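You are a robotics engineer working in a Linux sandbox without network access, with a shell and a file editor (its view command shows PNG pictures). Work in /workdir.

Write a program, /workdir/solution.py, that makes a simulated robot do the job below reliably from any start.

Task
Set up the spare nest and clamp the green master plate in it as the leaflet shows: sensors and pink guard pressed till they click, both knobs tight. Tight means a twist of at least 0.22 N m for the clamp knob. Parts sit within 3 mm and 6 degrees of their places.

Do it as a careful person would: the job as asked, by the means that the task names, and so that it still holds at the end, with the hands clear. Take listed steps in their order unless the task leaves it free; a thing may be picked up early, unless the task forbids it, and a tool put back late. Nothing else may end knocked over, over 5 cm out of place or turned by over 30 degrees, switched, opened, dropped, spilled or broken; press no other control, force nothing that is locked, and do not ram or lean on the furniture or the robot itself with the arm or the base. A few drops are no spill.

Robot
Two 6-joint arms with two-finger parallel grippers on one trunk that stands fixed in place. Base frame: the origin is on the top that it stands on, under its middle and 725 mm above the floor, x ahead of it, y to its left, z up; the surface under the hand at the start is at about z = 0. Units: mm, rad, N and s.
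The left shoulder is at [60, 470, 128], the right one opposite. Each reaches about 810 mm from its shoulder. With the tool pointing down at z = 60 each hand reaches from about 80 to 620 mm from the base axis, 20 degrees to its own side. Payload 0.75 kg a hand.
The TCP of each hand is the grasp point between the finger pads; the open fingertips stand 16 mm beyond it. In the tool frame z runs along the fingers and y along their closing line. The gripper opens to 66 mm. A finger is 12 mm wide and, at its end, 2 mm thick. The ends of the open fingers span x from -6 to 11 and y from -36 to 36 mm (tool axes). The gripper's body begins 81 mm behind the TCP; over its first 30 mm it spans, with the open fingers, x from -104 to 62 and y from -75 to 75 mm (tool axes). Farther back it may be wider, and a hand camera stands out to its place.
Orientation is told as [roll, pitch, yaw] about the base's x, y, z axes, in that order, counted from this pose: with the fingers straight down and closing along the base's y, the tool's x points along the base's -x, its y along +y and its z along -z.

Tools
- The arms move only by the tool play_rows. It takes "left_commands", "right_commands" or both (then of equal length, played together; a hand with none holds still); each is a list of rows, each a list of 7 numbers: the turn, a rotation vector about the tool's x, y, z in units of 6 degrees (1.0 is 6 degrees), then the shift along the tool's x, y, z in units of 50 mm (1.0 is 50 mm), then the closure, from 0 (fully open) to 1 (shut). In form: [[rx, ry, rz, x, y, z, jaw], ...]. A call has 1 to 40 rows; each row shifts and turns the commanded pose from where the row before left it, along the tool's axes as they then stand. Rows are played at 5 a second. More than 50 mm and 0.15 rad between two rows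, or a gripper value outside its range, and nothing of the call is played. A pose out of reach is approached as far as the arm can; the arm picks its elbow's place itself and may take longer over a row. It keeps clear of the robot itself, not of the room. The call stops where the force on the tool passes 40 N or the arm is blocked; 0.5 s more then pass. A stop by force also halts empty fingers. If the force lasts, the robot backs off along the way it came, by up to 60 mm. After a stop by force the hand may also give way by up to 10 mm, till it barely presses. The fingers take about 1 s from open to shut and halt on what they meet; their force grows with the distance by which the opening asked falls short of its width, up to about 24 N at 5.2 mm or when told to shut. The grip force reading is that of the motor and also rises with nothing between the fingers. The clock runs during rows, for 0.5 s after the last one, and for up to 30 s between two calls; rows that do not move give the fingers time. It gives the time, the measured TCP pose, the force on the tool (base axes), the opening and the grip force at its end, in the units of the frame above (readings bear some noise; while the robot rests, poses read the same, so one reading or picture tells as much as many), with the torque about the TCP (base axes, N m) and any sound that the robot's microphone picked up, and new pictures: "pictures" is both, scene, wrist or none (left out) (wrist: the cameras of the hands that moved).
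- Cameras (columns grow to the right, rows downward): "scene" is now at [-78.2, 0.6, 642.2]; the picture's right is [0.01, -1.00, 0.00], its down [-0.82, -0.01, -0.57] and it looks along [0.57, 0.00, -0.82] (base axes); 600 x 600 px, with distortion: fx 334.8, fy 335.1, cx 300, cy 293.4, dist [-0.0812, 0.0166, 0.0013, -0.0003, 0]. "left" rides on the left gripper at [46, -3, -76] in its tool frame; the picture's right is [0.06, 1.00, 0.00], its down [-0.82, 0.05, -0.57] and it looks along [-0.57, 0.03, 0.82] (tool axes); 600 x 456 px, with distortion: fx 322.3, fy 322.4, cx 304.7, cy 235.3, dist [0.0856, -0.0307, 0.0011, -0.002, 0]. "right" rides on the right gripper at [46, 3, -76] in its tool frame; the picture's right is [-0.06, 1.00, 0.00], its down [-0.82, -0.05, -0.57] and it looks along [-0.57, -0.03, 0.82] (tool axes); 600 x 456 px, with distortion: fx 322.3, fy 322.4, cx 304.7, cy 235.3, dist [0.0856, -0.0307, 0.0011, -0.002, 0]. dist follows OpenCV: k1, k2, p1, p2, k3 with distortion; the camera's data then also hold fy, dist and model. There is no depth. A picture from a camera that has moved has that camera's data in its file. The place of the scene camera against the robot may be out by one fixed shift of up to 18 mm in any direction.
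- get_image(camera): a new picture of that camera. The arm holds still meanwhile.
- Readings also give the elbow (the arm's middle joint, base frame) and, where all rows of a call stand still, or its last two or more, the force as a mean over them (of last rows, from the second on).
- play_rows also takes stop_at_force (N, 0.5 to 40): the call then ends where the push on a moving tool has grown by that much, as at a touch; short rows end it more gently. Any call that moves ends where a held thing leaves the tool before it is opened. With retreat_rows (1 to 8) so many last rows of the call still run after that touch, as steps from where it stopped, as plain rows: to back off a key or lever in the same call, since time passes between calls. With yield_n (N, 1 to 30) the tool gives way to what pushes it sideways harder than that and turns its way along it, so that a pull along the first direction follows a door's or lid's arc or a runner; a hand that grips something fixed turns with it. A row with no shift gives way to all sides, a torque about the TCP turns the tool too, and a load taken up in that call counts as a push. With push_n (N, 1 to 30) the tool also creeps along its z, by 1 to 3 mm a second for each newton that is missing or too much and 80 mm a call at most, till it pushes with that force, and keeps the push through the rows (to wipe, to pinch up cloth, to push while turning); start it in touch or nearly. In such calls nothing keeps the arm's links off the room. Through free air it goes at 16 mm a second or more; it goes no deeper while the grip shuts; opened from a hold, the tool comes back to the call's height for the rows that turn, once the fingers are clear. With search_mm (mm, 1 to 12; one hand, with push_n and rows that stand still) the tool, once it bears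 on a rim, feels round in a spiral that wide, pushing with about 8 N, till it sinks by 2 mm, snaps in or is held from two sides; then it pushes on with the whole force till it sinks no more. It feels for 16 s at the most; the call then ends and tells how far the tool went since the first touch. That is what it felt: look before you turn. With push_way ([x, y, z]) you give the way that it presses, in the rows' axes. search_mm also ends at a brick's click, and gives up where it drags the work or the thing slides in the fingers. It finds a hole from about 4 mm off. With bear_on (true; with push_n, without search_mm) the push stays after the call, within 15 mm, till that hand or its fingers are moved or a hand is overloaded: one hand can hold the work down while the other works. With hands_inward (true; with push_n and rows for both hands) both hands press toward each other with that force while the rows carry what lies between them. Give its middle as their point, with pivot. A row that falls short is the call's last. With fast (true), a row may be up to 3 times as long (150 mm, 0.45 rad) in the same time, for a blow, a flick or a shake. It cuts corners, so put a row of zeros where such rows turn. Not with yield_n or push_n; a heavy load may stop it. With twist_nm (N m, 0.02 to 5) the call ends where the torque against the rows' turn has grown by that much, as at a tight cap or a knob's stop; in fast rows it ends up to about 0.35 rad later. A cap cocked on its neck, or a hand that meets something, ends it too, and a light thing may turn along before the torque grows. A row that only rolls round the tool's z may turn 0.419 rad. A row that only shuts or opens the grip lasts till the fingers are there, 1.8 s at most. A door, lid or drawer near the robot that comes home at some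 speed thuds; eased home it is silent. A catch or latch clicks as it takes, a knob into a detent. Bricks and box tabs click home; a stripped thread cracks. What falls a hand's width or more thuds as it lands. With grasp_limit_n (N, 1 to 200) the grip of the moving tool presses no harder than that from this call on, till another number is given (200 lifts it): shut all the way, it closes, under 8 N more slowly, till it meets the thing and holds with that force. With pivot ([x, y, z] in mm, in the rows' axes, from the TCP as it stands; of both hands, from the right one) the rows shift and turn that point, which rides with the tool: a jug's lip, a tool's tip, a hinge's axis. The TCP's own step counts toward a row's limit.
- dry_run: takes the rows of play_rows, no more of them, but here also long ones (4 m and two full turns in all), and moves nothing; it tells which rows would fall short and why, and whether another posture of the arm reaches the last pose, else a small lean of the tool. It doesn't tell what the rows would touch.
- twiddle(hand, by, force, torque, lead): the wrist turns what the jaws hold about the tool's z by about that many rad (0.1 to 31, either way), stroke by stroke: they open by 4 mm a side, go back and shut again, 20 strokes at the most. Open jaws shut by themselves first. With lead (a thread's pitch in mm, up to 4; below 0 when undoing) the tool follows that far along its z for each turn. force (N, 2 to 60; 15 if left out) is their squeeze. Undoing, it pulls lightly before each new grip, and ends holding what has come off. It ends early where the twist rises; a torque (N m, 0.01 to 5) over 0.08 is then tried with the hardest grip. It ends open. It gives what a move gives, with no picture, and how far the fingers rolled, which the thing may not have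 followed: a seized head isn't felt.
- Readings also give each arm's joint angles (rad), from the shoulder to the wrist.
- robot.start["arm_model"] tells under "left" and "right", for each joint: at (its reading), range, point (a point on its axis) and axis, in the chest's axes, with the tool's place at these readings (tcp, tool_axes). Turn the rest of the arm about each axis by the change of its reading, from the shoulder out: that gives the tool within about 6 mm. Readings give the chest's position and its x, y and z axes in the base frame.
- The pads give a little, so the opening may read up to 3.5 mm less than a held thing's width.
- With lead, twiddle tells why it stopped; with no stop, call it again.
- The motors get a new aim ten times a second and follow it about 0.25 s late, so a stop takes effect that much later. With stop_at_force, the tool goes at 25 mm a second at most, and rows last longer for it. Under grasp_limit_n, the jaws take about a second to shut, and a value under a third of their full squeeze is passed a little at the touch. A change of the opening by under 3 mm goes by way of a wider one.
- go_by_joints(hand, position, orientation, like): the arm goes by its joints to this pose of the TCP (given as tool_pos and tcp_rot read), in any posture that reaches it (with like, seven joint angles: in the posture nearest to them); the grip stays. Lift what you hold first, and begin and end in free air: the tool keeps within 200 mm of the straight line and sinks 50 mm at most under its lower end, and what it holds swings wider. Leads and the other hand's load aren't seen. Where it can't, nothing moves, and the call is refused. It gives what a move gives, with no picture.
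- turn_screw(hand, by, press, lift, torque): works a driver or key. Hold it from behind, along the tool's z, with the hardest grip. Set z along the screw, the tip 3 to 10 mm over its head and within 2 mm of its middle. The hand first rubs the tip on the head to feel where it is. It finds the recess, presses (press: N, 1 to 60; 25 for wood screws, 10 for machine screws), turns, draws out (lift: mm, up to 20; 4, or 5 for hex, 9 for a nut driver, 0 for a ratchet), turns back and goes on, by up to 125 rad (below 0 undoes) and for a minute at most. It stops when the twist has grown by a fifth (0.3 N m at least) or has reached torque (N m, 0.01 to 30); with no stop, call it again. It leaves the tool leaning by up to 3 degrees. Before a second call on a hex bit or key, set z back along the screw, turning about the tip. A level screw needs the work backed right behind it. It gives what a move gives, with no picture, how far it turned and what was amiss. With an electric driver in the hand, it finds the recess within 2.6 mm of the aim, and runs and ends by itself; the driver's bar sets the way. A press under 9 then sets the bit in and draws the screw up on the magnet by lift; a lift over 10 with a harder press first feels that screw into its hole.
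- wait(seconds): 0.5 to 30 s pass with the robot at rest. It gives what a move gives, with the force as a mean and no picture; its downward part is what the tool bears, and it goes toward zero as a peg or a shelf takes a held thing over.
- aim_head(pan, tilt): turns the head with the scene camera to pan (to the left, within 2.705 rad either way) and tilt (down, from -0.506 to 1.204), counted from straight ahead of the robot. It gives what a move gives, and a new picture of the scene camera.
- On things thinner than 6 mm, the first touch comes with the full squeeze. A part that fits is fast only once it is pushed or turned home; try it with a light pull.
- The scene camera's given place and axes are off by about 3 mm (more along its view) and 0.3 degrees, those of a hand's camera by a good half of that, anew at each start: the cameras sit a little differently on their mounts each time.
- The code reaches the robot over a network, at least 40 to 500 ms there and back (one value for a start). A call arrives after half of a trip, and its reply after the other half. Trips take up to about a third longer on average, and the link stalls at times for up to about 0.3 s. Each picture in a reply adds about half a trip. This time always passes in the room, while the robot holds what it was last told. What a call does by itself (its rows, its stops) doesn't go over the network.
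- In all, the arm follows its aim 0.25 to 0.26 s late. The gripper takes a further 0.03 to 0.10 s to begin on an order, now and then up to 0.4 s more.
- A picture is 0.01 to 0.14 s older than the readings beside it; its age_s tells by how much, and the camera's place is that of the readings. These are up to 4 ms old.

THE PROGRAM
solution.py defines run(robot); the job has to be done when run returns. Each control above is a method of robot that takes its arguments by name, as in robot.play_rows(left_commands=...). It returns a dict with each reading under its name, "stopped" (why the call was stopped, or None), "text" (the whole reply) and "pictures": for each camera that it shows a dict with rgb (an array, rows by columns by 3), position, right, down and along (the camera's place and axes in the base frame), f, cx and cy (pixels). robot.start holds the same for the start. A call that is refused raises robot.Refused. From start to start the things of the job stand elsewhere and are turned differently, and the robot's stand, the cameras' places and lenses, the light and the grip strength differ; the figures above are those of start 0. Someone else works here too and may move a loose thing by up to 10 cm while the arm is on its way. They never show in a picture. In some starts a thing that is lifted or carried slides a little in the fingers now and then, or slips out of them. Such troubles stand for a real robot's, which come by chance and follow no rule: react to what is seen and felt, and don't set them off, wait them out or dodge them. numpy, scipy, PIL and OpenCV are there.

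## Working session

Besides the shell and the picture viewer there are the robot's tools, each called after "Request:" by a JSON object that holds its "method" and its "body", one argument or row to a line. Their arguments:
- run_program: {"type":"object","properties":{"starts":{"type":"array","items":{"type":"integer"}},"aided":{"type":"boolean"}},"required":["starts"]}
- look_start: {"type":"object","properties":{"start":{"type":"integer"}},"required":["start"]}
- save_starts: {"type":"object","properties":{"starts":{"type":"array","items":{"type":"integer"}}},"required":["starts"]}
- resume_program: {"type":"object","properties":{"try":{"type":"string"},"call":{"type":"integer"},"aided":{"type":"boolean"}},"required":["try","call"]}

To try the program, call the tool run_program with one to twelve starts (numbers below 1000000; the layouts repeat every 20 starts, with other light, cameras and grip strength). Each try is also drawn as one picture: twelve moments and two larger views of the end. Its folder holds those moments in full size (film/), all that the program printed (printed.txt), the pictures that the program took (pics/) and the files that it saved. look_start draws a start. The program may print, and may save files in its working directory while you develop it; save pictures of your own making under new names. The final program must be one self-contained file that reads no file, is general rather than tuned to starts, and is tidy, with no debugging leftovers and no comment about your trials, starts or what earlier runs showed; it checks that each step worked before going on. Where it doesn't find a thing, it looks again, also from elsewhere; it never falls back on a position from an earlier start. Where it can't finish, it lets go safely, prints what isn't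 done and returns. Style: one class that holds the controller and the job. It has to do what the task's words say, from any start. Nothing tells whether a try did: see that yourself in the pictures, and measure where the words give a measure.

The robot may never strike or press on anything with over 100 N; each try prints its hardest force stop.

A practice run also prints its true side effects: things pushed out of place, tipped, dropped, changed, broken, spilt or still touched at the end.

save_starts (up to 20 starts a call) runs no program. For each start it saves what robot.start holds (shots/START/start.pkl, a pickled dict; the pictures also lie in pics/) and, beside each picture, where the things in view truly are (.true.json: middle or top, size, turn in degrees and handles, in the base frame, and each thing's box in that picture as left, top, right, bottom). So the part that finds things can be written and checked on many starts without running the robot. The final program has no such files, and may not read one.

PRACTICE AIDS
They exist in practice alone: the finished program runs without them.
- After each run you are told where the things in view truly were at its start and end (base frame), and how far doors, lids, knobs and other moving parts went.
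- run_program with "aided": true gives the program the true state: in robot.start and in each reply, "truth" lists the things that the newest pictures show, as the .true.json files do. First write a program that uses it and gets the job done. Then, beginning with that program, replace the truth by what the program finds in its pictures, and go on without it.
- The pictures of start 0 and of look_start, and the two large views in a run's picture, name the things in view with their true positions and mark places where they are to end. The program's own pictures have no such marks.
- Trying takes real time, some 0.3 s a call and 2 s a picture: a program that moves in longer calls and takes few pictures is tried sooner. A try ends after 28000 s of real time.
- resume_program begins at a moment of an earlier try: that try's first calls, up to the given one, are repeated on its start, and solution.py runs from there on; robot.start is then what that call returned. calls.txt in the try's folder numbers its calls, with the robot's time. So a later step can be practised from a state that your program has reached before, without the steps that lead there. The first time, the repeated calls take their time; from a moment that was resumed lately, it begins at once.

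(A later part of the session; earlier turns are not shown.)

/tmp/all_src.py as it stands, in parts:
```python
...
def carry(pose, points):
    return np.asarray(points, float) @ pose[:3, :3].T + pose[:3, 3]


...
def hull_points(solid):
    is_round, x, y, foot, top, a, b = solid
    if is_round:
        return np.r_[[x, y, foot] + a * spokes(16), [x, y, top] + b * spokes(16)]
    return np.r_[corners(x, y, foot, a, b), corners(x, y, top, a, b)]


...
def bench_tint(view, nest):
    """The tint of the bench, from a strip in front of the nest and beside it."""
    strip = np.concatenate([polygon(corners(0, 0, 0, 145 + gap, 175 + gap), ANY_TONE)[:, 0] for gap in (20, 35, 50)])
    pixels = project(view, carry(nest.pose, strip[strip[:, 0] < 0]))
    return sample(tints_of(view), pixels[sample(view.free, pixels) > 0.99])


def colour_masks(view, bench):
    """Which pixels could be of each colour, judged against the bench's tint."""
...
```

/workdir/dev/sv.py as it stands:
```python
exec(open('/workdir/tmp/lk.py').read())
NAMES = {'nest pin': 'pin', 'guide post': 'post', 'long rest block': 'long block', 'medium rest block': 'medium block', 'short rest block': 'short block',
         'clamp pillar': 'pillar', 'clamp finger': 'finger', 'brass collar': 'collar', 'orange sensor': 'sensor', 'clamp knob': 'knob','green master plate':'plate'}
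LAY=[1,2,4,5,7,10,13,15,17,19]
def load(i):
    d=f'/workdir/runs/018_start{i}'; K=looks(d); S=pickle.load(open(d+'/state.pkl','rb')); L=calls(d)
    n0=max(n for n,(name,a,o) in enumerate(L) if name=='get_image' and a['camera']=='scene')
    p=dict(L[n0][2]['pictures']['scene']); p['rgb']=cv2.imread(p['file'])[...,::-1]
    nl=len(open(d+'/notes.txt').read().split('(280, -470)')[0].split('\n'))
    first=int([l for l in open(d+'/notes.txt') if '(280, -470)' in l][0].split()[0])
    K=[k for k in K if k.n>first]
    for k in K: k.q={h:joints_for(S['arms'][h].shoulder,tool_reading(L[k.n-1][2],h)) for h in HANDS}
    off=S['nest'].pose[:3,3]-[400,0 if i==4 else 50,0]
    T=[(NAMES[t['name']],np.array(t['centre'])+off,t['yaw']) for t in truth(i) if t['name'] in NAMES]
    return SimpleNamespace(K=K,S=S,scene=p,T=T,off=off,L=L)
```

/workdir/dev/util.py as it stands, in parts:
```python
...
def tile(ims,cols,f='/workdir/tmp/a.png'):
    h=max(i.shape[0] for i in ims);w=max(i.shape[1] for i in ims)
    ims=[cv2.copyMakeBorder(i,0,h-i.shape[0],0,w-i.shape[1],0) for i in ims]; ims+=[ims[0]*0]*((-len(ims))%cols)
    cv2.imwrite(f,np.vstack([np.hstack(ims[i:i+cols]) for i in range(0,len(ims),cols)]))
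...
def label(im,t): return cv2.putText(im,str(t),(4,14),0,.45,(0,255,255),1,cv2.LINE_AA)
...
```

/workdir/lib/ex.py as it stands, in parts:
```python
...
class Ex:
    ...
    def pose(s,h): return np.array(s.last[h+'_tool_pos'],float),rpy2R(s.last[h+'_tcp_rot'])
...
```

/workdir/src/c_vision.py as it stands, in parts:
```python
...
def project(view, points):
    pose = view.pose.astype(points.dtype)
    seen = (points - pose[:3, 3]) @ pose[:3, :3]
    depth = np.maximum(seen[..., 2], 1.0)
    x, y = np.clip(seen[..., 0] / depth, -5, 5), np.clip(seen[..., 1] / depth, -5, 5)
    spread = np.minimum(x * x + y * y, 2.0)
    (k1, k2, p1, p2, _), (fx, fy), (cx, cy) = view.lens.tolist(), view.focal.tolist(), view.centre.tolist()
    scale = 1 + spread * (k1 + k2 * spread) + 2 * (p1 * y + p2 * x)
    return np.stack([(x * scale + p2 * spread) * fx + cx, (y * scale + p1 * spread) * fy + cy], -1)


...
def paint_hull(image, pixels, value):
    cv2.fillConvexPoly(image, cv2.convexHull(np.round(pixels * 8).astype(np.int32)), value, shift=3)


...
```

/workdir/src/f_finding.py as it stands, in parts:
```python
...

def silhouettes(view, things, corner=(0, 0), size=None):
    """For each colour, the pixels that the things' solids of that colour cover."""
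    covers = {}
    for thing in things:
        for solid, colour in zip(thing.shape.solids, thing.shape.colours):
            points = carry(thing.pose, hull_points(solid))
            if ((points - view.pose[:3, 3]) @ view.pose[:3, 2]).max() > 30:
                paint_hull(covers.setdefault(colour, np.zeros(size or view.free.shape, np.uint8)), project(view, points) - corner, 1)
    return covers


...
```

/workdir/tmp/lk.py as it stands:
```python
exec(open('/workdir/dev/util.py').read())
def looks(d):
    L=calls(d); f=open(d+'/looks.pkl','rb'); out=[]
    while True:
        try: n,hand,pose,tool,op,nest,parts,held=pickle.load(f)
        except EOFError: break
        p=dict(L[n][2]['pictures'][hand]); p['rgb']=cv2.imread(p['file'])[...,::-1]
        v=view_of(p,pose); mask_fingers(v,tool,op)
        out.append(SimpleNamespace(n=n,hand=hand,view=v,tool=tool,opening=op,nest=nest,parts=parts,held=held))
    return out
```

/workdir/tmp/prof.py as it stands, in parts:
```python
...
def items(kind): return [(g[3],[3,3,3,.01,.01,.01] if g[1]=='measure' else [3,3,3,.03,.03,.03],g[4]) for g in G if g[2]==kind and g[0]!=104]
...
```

View /workdir/tmp/a.png

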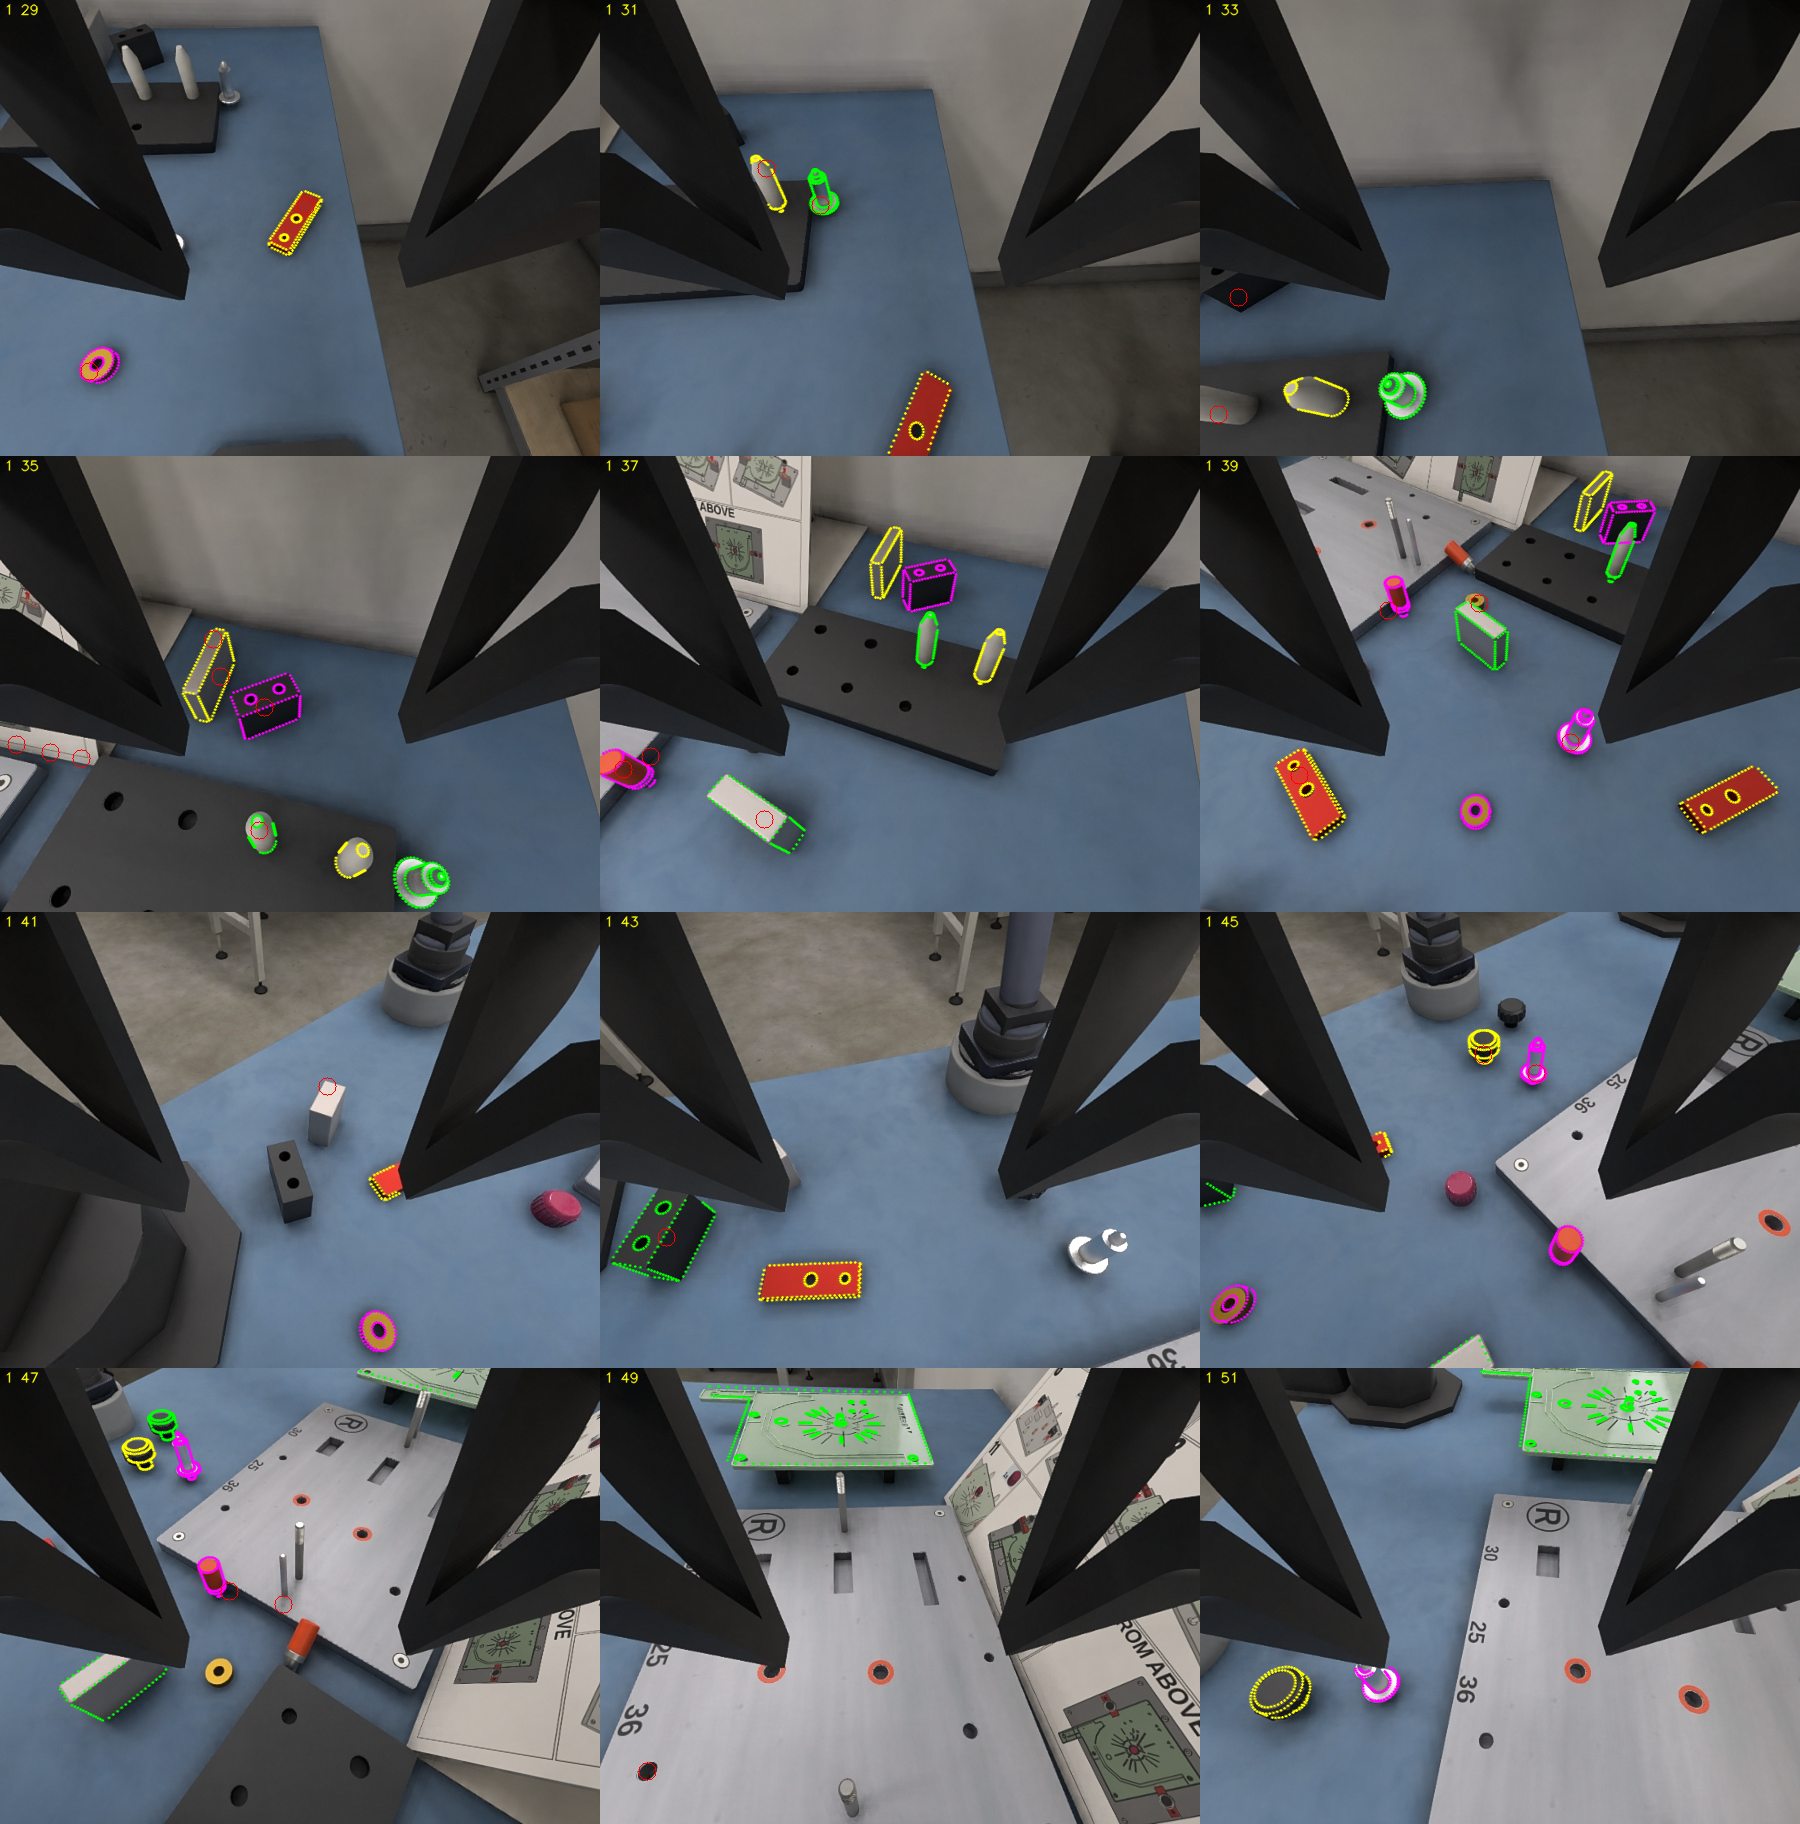

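```bash
cd /workdir; python - <<'E'
import re
s=open('src/f_finding.py').read()
old=s[s.index("            points = carry(thing.pose, hull_points(solid))"):s.index("    return covers")]
new='''            points = in_front(view, carry(thing.pose, hull_points(solid)))
            if len(points):
                paint_hull(covers.setdefault(colour, np.zeros(size or view.free.shape, np.uint8)), project(view, points) - corner, 1)
'''
s=s.replace(old,new)
s=s.replace('''def silhouettes(''','''def in_front(view, hull):
    """The convex hull cut off just in front of the camera."""
    depths = (hull - view.pose[:3, 3]) @ view.pose[:3, 2] - 30
    kept, cut = hull[depths > 0], hull[depths <= 0, None]
    shares = depths[depths > 0] / (depths[depths > 0] - depths[depths <= 0, None])
    return np.r_[kept, (kept + shares[..., None] * (cut - kept)).reshape(-1, 3)]


def silhouettes(''')
open('src/f_finding.py','w').write(s)
s=open('src/c_vision.py').read()
s=s.replace("    x, y = np.clip(seen[..., 0] / depth, -5, 5), np.clip(seen[..., 1] / depth, -5, 5)\n","    x, y = np.clip(seen[..., 0] / depth, -60, 60), np.clip(seen[..., 1] / depth, -60, 60)\n")
open('src/c_vision.py','w').write(s)
E
OMP_NUM_THREADS=1 python -u tmp/det.py
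```

```text
LAYOUT 1 cpu 88 missing {} surplus {}
bench [   6. -540.  719.  645.] rack 0.72 [-2.89  4.55  0.98] plate 0.86 [-3.97 -2.64  2.23] 0.1
   sensor [ 453. -150.   25.] err [ 2. -7.  9.] tilt 80 L q0.83 r269
LAYOUT 2 cpu 103 missing {} surplus {}
bench [  22. -544.  727.  639.] rack 0.69 [-0.92  3.79  1.02] plate 0.93 [-3.15 -1.27  0.17] 0.5
LAYOUT 4 cpu 104 missing {'sensor': 1, 'pin': 1} surplus {}
bench [   9. -591.  720.  595.] rack 0.54 [-11.99   3.52   1.  ] plate 0.93 [-2.58 -1.11  0.28] 0.2
   guard [ 212. -177.   11.] err - tilt 180  q1.10 r262
LAYOUT 5 cpu 112 missing {'pillar': 1, 'guard': 1} surplus {}
bench [   2. -539.  721.  638.] rack 0.69 [-3.69  4.14  1.  ] plate 0.95 [-2.26 -1.86  1.32] 0.0
   sensor [ 466. -147.   15.] err - tilt 62 L q1.01 r288
LAYOUT 7 cpu 46 missing {'medium block': 1} surplus {}
bench [  -6. -542.  721.  638.] rack 0.70 [-2.35  3.53  1.02] plate 0.92 [-2.45 -1.34 -0.07] 0.2
   pin [ 393. -356.   10.] err [ 0. -1.  0.] tilt 100  q1.09 r272
LAYOUT 10 cpu 70 missing {'sensor': 1, 'long block': 1, 'guard': 1} surplus {}
bench [  15. -543.  723.  643.] rack 0.65 [-2.31  4.02  1.01] plate 0.93 [-2.78 -1.64  0.43] 0.2
   sensor [ 405. -169.    9.] err - tilt 90  q0.85 r265
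LAYOUT 13 cpu 58 missing {'pin': 1} surplus {}
bench [  12. -540.  721.  639.] rack 0.68 [-3.83  4.7   1.01] plate 0.87 [-2.61 -2.9   2.34] 0.1
   sensor [ 724. -190.    9.] err [ 24.  19. -14.] tilt 90  q0.79 r370
LAYOUT 15 cpu 44 missing {'finger': 1} surplus {}
bench [  -3. -542.  722.  647.] rack 0.63 [-4.15  1.49  0.92] plate 0.40 [17.17 -2.48  1.77] 0.0
   sensor [ 265. -154.   22.] err - tilt 2 L q0.95 r266
   pin [210.  52.  10.] err [-0.  1.  0.] tilt 100  q1.00 r278
LAYOUT 17 cpu 36 missing {} surplus {}
bench [   2. -542.  724.  644.] rack 0.62 [-2.14  5.11  1.03] plate 0.92 [-5.04 -2.36  2.28] 0.3
   long block [ 588. -432.   25.] err [ 1. -0.  0.] tilt 0 L q0.94 r282
   pin [ 602. -333.   10.] err [-0. -1.  0.] tilt 100  q1.09 r282
   sensor [ 269. -162.    9.] err - tilt 90  q0.93 r312
   medium block [224.   1.  28.] err [-0. -1.  3.] tilt 90  q0.89 r263
LAYOUT 19 cpu 33 missing {} surplus {}
bench [   7. -543.  723.  645.] rack 0.63 [-2.42  4.54  1.02] plate 0.93 [-3.7  -2.01  1.4 ] 0.3
   sensor [ 601. -295.    9.] err - tilt 90  q0.98 r280
   knob [231. -32.  16.] err - tilt 7 L q0.97 r253
```

```bash
cd /workdir; cat > tmp/sh.py <<'E'
exec(open('/workdir/dev/util.py').read())
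ims=[]
for a in sys.argv[1:]:
    i,ks=a.split(':'); F=sorted(glob.glob(f'/tmp/det_{i}_*.png'),key=lambda f:int(f.split('_')[-1][:-4]))
    ims+=[cv2.imread(F[int(k)]) for k in ks.split(',')]
tile(ims,3)
E
V=1 OMP_NUM_THREADS=1 python -u tmp/det.py 4 5 7 15 | cut -c1-260; python tmp/sh.py 4:3,4,5,6,7,8 5:3,4,5,6,7,8
```

```text
LAYOUT 4 cpu 36 missing {'sensor': 1, 'pin': 1} surplus {}
bench [   9. -591.  720.  595.] rack 0.54 [-11.99   3.52   1.  ] plate 0.93 [-2.58 -1.11  0.28] 0.2
   v 31 ['collar q1.09 in1.00', 'collar q1.10 in0.70', 'pillar q1.10 in0.98', 'pillar q1.09 in1.00', 'pin q1.06 in0.63', 'medium block q1.09 in1.00', 'pin q1.10 in0.81', 'pin q1.10 in0.81']
   v 33 ['sensor q1.00 in0.69', 'finger q1.10 in1.00', 'medium block q0.90 in1.00', 'post q1.09 in1.00', 'post q1.09 in1.00', None]
   v 35 []
   v 37 [None, 'short block q0.92 in0.99', 'pin q1.10 in1.00', 'long block q0.54 in1.00', 'long block q0.52 in1.00', 'short block q0.54 in0.93', 'medium block q0.61 in1.00']
   v 39 ['sensor q1.08 in1.00', 'long block q1.01 in0.98']
   v 41 ['finger q1.02 in0.85', 'finger q1.02 in0.85', 'collar q1.09 in1.00', 'pin q1.10 in1.00', None]
   v 43 ['finger q1.05 in1.00', None, 'knob q1.10 in1.00', None]
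   v 45 ['finger q0.81 in1.00', 'guard q0.90 in1.00', 'knob q1.02 in1.00']
   v 47 ['sensor q0.03 in1.00', 'guard q1.10 in1.00']
   v 49 []
   v 51 []
   v 53 [None]
   v 55 []
   v 58 []
   v 60 []
   v 62 []
   v 49 []
   v 51 []
   v 53 [None]
   v 55 []
   guard [ 212. -177.   11.] err - tilt 180  q1.10 r262
LAYOUT 5 cpu 44 missing {'pillar': 1, 'guard': 1} surplus {}
bench [   2. -539.  721.  638.] rack 0.69 [-3.69  4.14  1.  ] plate 0.95 [-2.26 -1.86  1.32] 0.0
   v 31 ['finger q1.09 in1.00', 'collar q1.07 in1.00', 'collar q0.97 in0.80', 'knob q1.10 in1.00', 'knob q1.10 in1.00', 'pin q1.10 in1.00']
   v 33 ['finger q0.89 in1.00', 'collar q1.09 in1.00', 'pin q0.27 in0.86', 'pin q0.31 in0.95', 'post q1.10 in1.00']
   v 35 ['post q1.09 in1.00']
   v 37 [None, 'sensor q1.10 in1.00', 'knob q0.56 in0.83', 'knob q0.18 in0.62', 'pin q1.10 in1.00', 'medium block q0.65 in0.93', 'short block q0.65 in0.85', 'long block q0.59 in0.76', 'knob q0.60 in0.83', 'long block q0.62 in0.76', 'knob q0.33 in0.63']
   v 39 ['medium block q1.07 in1.00', 'long block q1.01 in1.00', 'pin q1.10 in0.82', 'pin q1.10 in0.82', 'pin q0.52 in1.00']
   v 41 ['pin q1.10 in1.00']
   v 43 ['short block q1.07 in1.00', 'pin q0.03 in0.82']
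   v 45 ['finger q1.10 in1.00', 'guard q1.10 in1.00', 'pillar q1.10 in1.00']
   v 47 [None, None]
   v 49 ['sensor q1.01 in1.00']
   v 51 ['post q0.26 in0.86']
   v 53 ['knob q0.38 in0.77']
   v 55 ['pillar q1.10 in0.69', 'pin q0.37 in1.00']
   v 58 ['pillar q1.10 in1.00']
   v 60 []
   v 62 []
   v 49 []
   v 51 ['post q0.26 in0.86']
   v 53 []
   v 55 ['pin q0.37 in1.00']
   sensor [ 466. -147.   15.] err - tilt 62 L q1.01 r288
LAYOUT 7 cpu 22 missing {'medium block': 1} surplus {}
bench [  -6. -542.  721.  638.] rack 0.70 [-2.35  3.53  1.02] plate 0.92 [-2.45 -1.34 -0.07] 0.2
   v 31 [None, 'collar q1.10 in1.00', 'pillar q1.07 in1.00', 'short block q0.94 in1.00', 'pin q1.00 in1.00']
   v 33 ['finger q1.10 in1.00', 'knob q0.95 in1.00', 'post q1.10 in1.00']
   v 35 [None, 'post q1.08 in1.00']
   v 37 ['sensor q1.09 in1.00', 'sensor q1.08 in1.00', 'finger q0.90 in0.96', 'medium block q0.75 in1.00', None, 'medium block q0.75 in1.00', 'post q0.61 in0.51']
   v 39 [None, 'guard q1.10 in0.81']
   v 41 ['finger q1.02 in1.00', 'guard q1.10 in1.00', 'collar q1.10 in1.00']
   v 43 ['pin q0.99 in1.00']
   v 45 ['long block q0.69 in1.00', 'long block q1.10 in1.00']
   v 47 ['knob q0.96 in1.00', 'pin q1.10 in1.00']
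   v 49 [None]
   v 51 []
   v 53 []
   v 55 []
   v 58 ['pillar q1.10 in1.00']
   v 60 []
   v 62 []
   v 49 [None]
   v 51 []
   v 53 []
   v 55 []
   pin [ 393. -356.   10.] err [ 0. -1.  0.] tilt 100  q1.09 r272
LAYOUT 15 cpu 51 missing {'finger': 1} surplus {}
bench [  -3. -542.  722.  647.] rack 0.63 [-4.15  1.49  0.92] plate 0.40 [17.17 -2.48  1.77] 0.0
   v 31 ['sensor q0.96 in1.00', 'guard q1.10 in1.00', 'collar q0.87 in0.90', 'knob q1.05 in1.00', None, 'post q0.35 in1.00', 'medium block q0.91 in1.00', None]
   v 33 ['post q1.09 in1.00', 'pin q1.00 in1.00']
   v 35 ['finger q0.89 in0.74', 'post q0.95 in1.00', 'pin q0.95 in1.00']
   v 37 ['finger q0.72 in1.00', 'finger q0.77 in1.00', None, None, 'knob q0.31 in0.61', 'post q0.57 in0.80', 'post q0.55 in0.88', 'post q0.57 in0.76']
   v 39 ['finger q0.76 in1.00', 'knob q0.85 in1.00', 'knob q0.87 in1.00', 'short block q0.69 in0.67', 'pin q0.50 in0.95', 'short block q0.69 in0.67', 'pin q0.44 in0.88', 'post q0.39 in1.00', 'short block q0.69 in0.67']
   v 41 ['sensor q0.92 in1.00', 'pillar q0.78 in0.91', 'short block q0.95 in1.00', 'long block q0.97 in1.00', 'pillar q0.78 in0.91', None]
   v 43 ['collar q0.95 in1.00', 'pillar q0.84 in1.00', 'pillar q0.85 in1.00']
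   v 45 ['finger q0.98 in1.00']
   v 47 [None, 'post q0.13 in0.13']
   v 49 ['short block q0.86 in1.00', 'pin q0.41 in0.73']
   v 51 [None]
   v 53 ['finger q0.32 in0.95', 'finger q0.75 in0.99', 'pin q0.80 in1.00']
   v 55 []
   v 58 ['pin q0.29 in0.54']
   v 60 ['post q0.18 in0.51']
   v 62 ['pin q0.58 in0.81']
   v 49 ['short block q0.86 in1.00', 'pin q0.41 in0.73']
   v 51 [None]
   v 53 ['finger q0.32 in0.95', 'finger q0.75 in0.99', 'pin q0.80 in1.00']
   v 55 []
   sensor [ 265. -154.   22.] err - tilt 2 L q0.95 r266
   pin [210.  52.  10.] err [-0.  1.  0.] tilt 100  q1.00 r278
```

View /workdir/tmp/a.png

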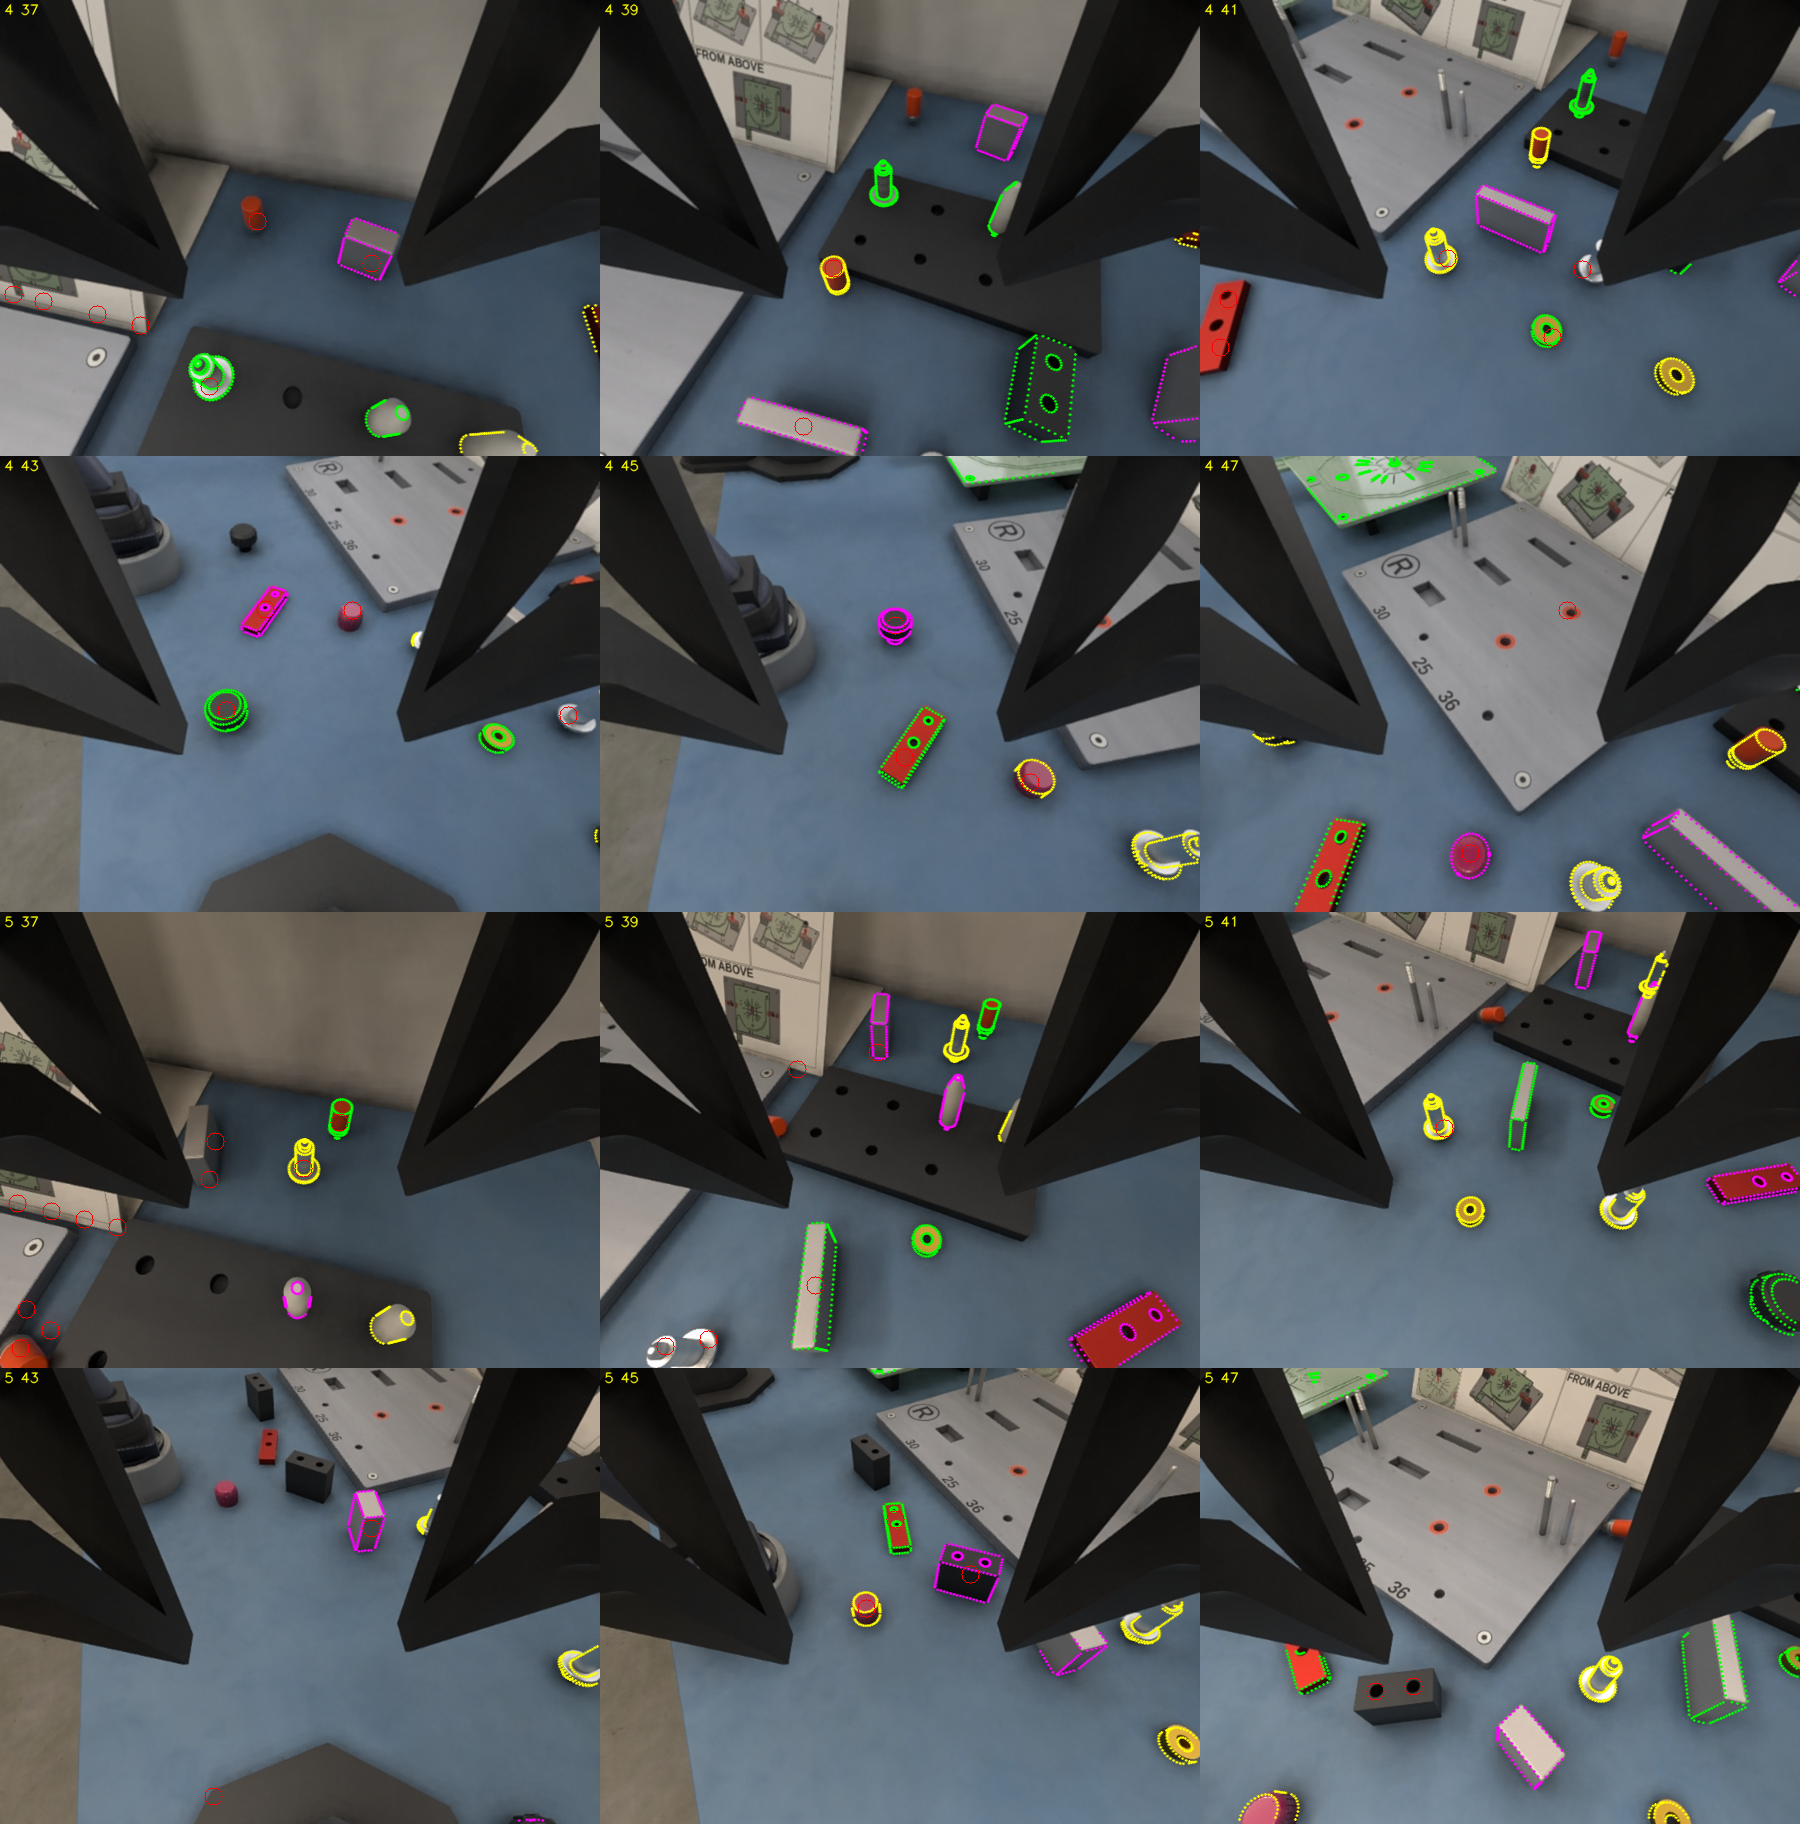

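```bash
cd /workdir; cat > tmp/cm.py <<'E'
exec(open('/workdir/dev/sv.py').read())
COL={'bench':(90,0,0),'green':(0,200,0),'orange':(0,128,255),'red':(0,0,255),'pink':(255,0,255),'brass':(0,255,255),'grey':(170,170,170),'black':(60,60,60)}
ims=[]
for a in sys.argv[1:]:
    i,ns=a.split(':'); D=load(int(i))
    for n in map(int,ns.split(',')):
        k=[k for k in D.K if k.n==n][0]
        t=np.median(np.concatenate([bench_tint(q.view,D.S['nest']) for q in D.K if q.hand==k.hand]),0)
        c=colour_masks(k.view,t); m=np.zeros(k.view.rgb.shape,'u1')
        for name,col in COL.items(): m[c[name]]=col
        m[c['grey']&c['black']]=(110,110,110)
        ims+=[label(k.view.rgb[::-1,::-1,::-1].astype('u1').copy(),f'{i} {n}'),m[::-1,::-1]]
tile(ims,4)
E
python tmp/cm.py 4:37,41 5:47,49 10:39,45,47 15:37
```

```text
(no output)
```

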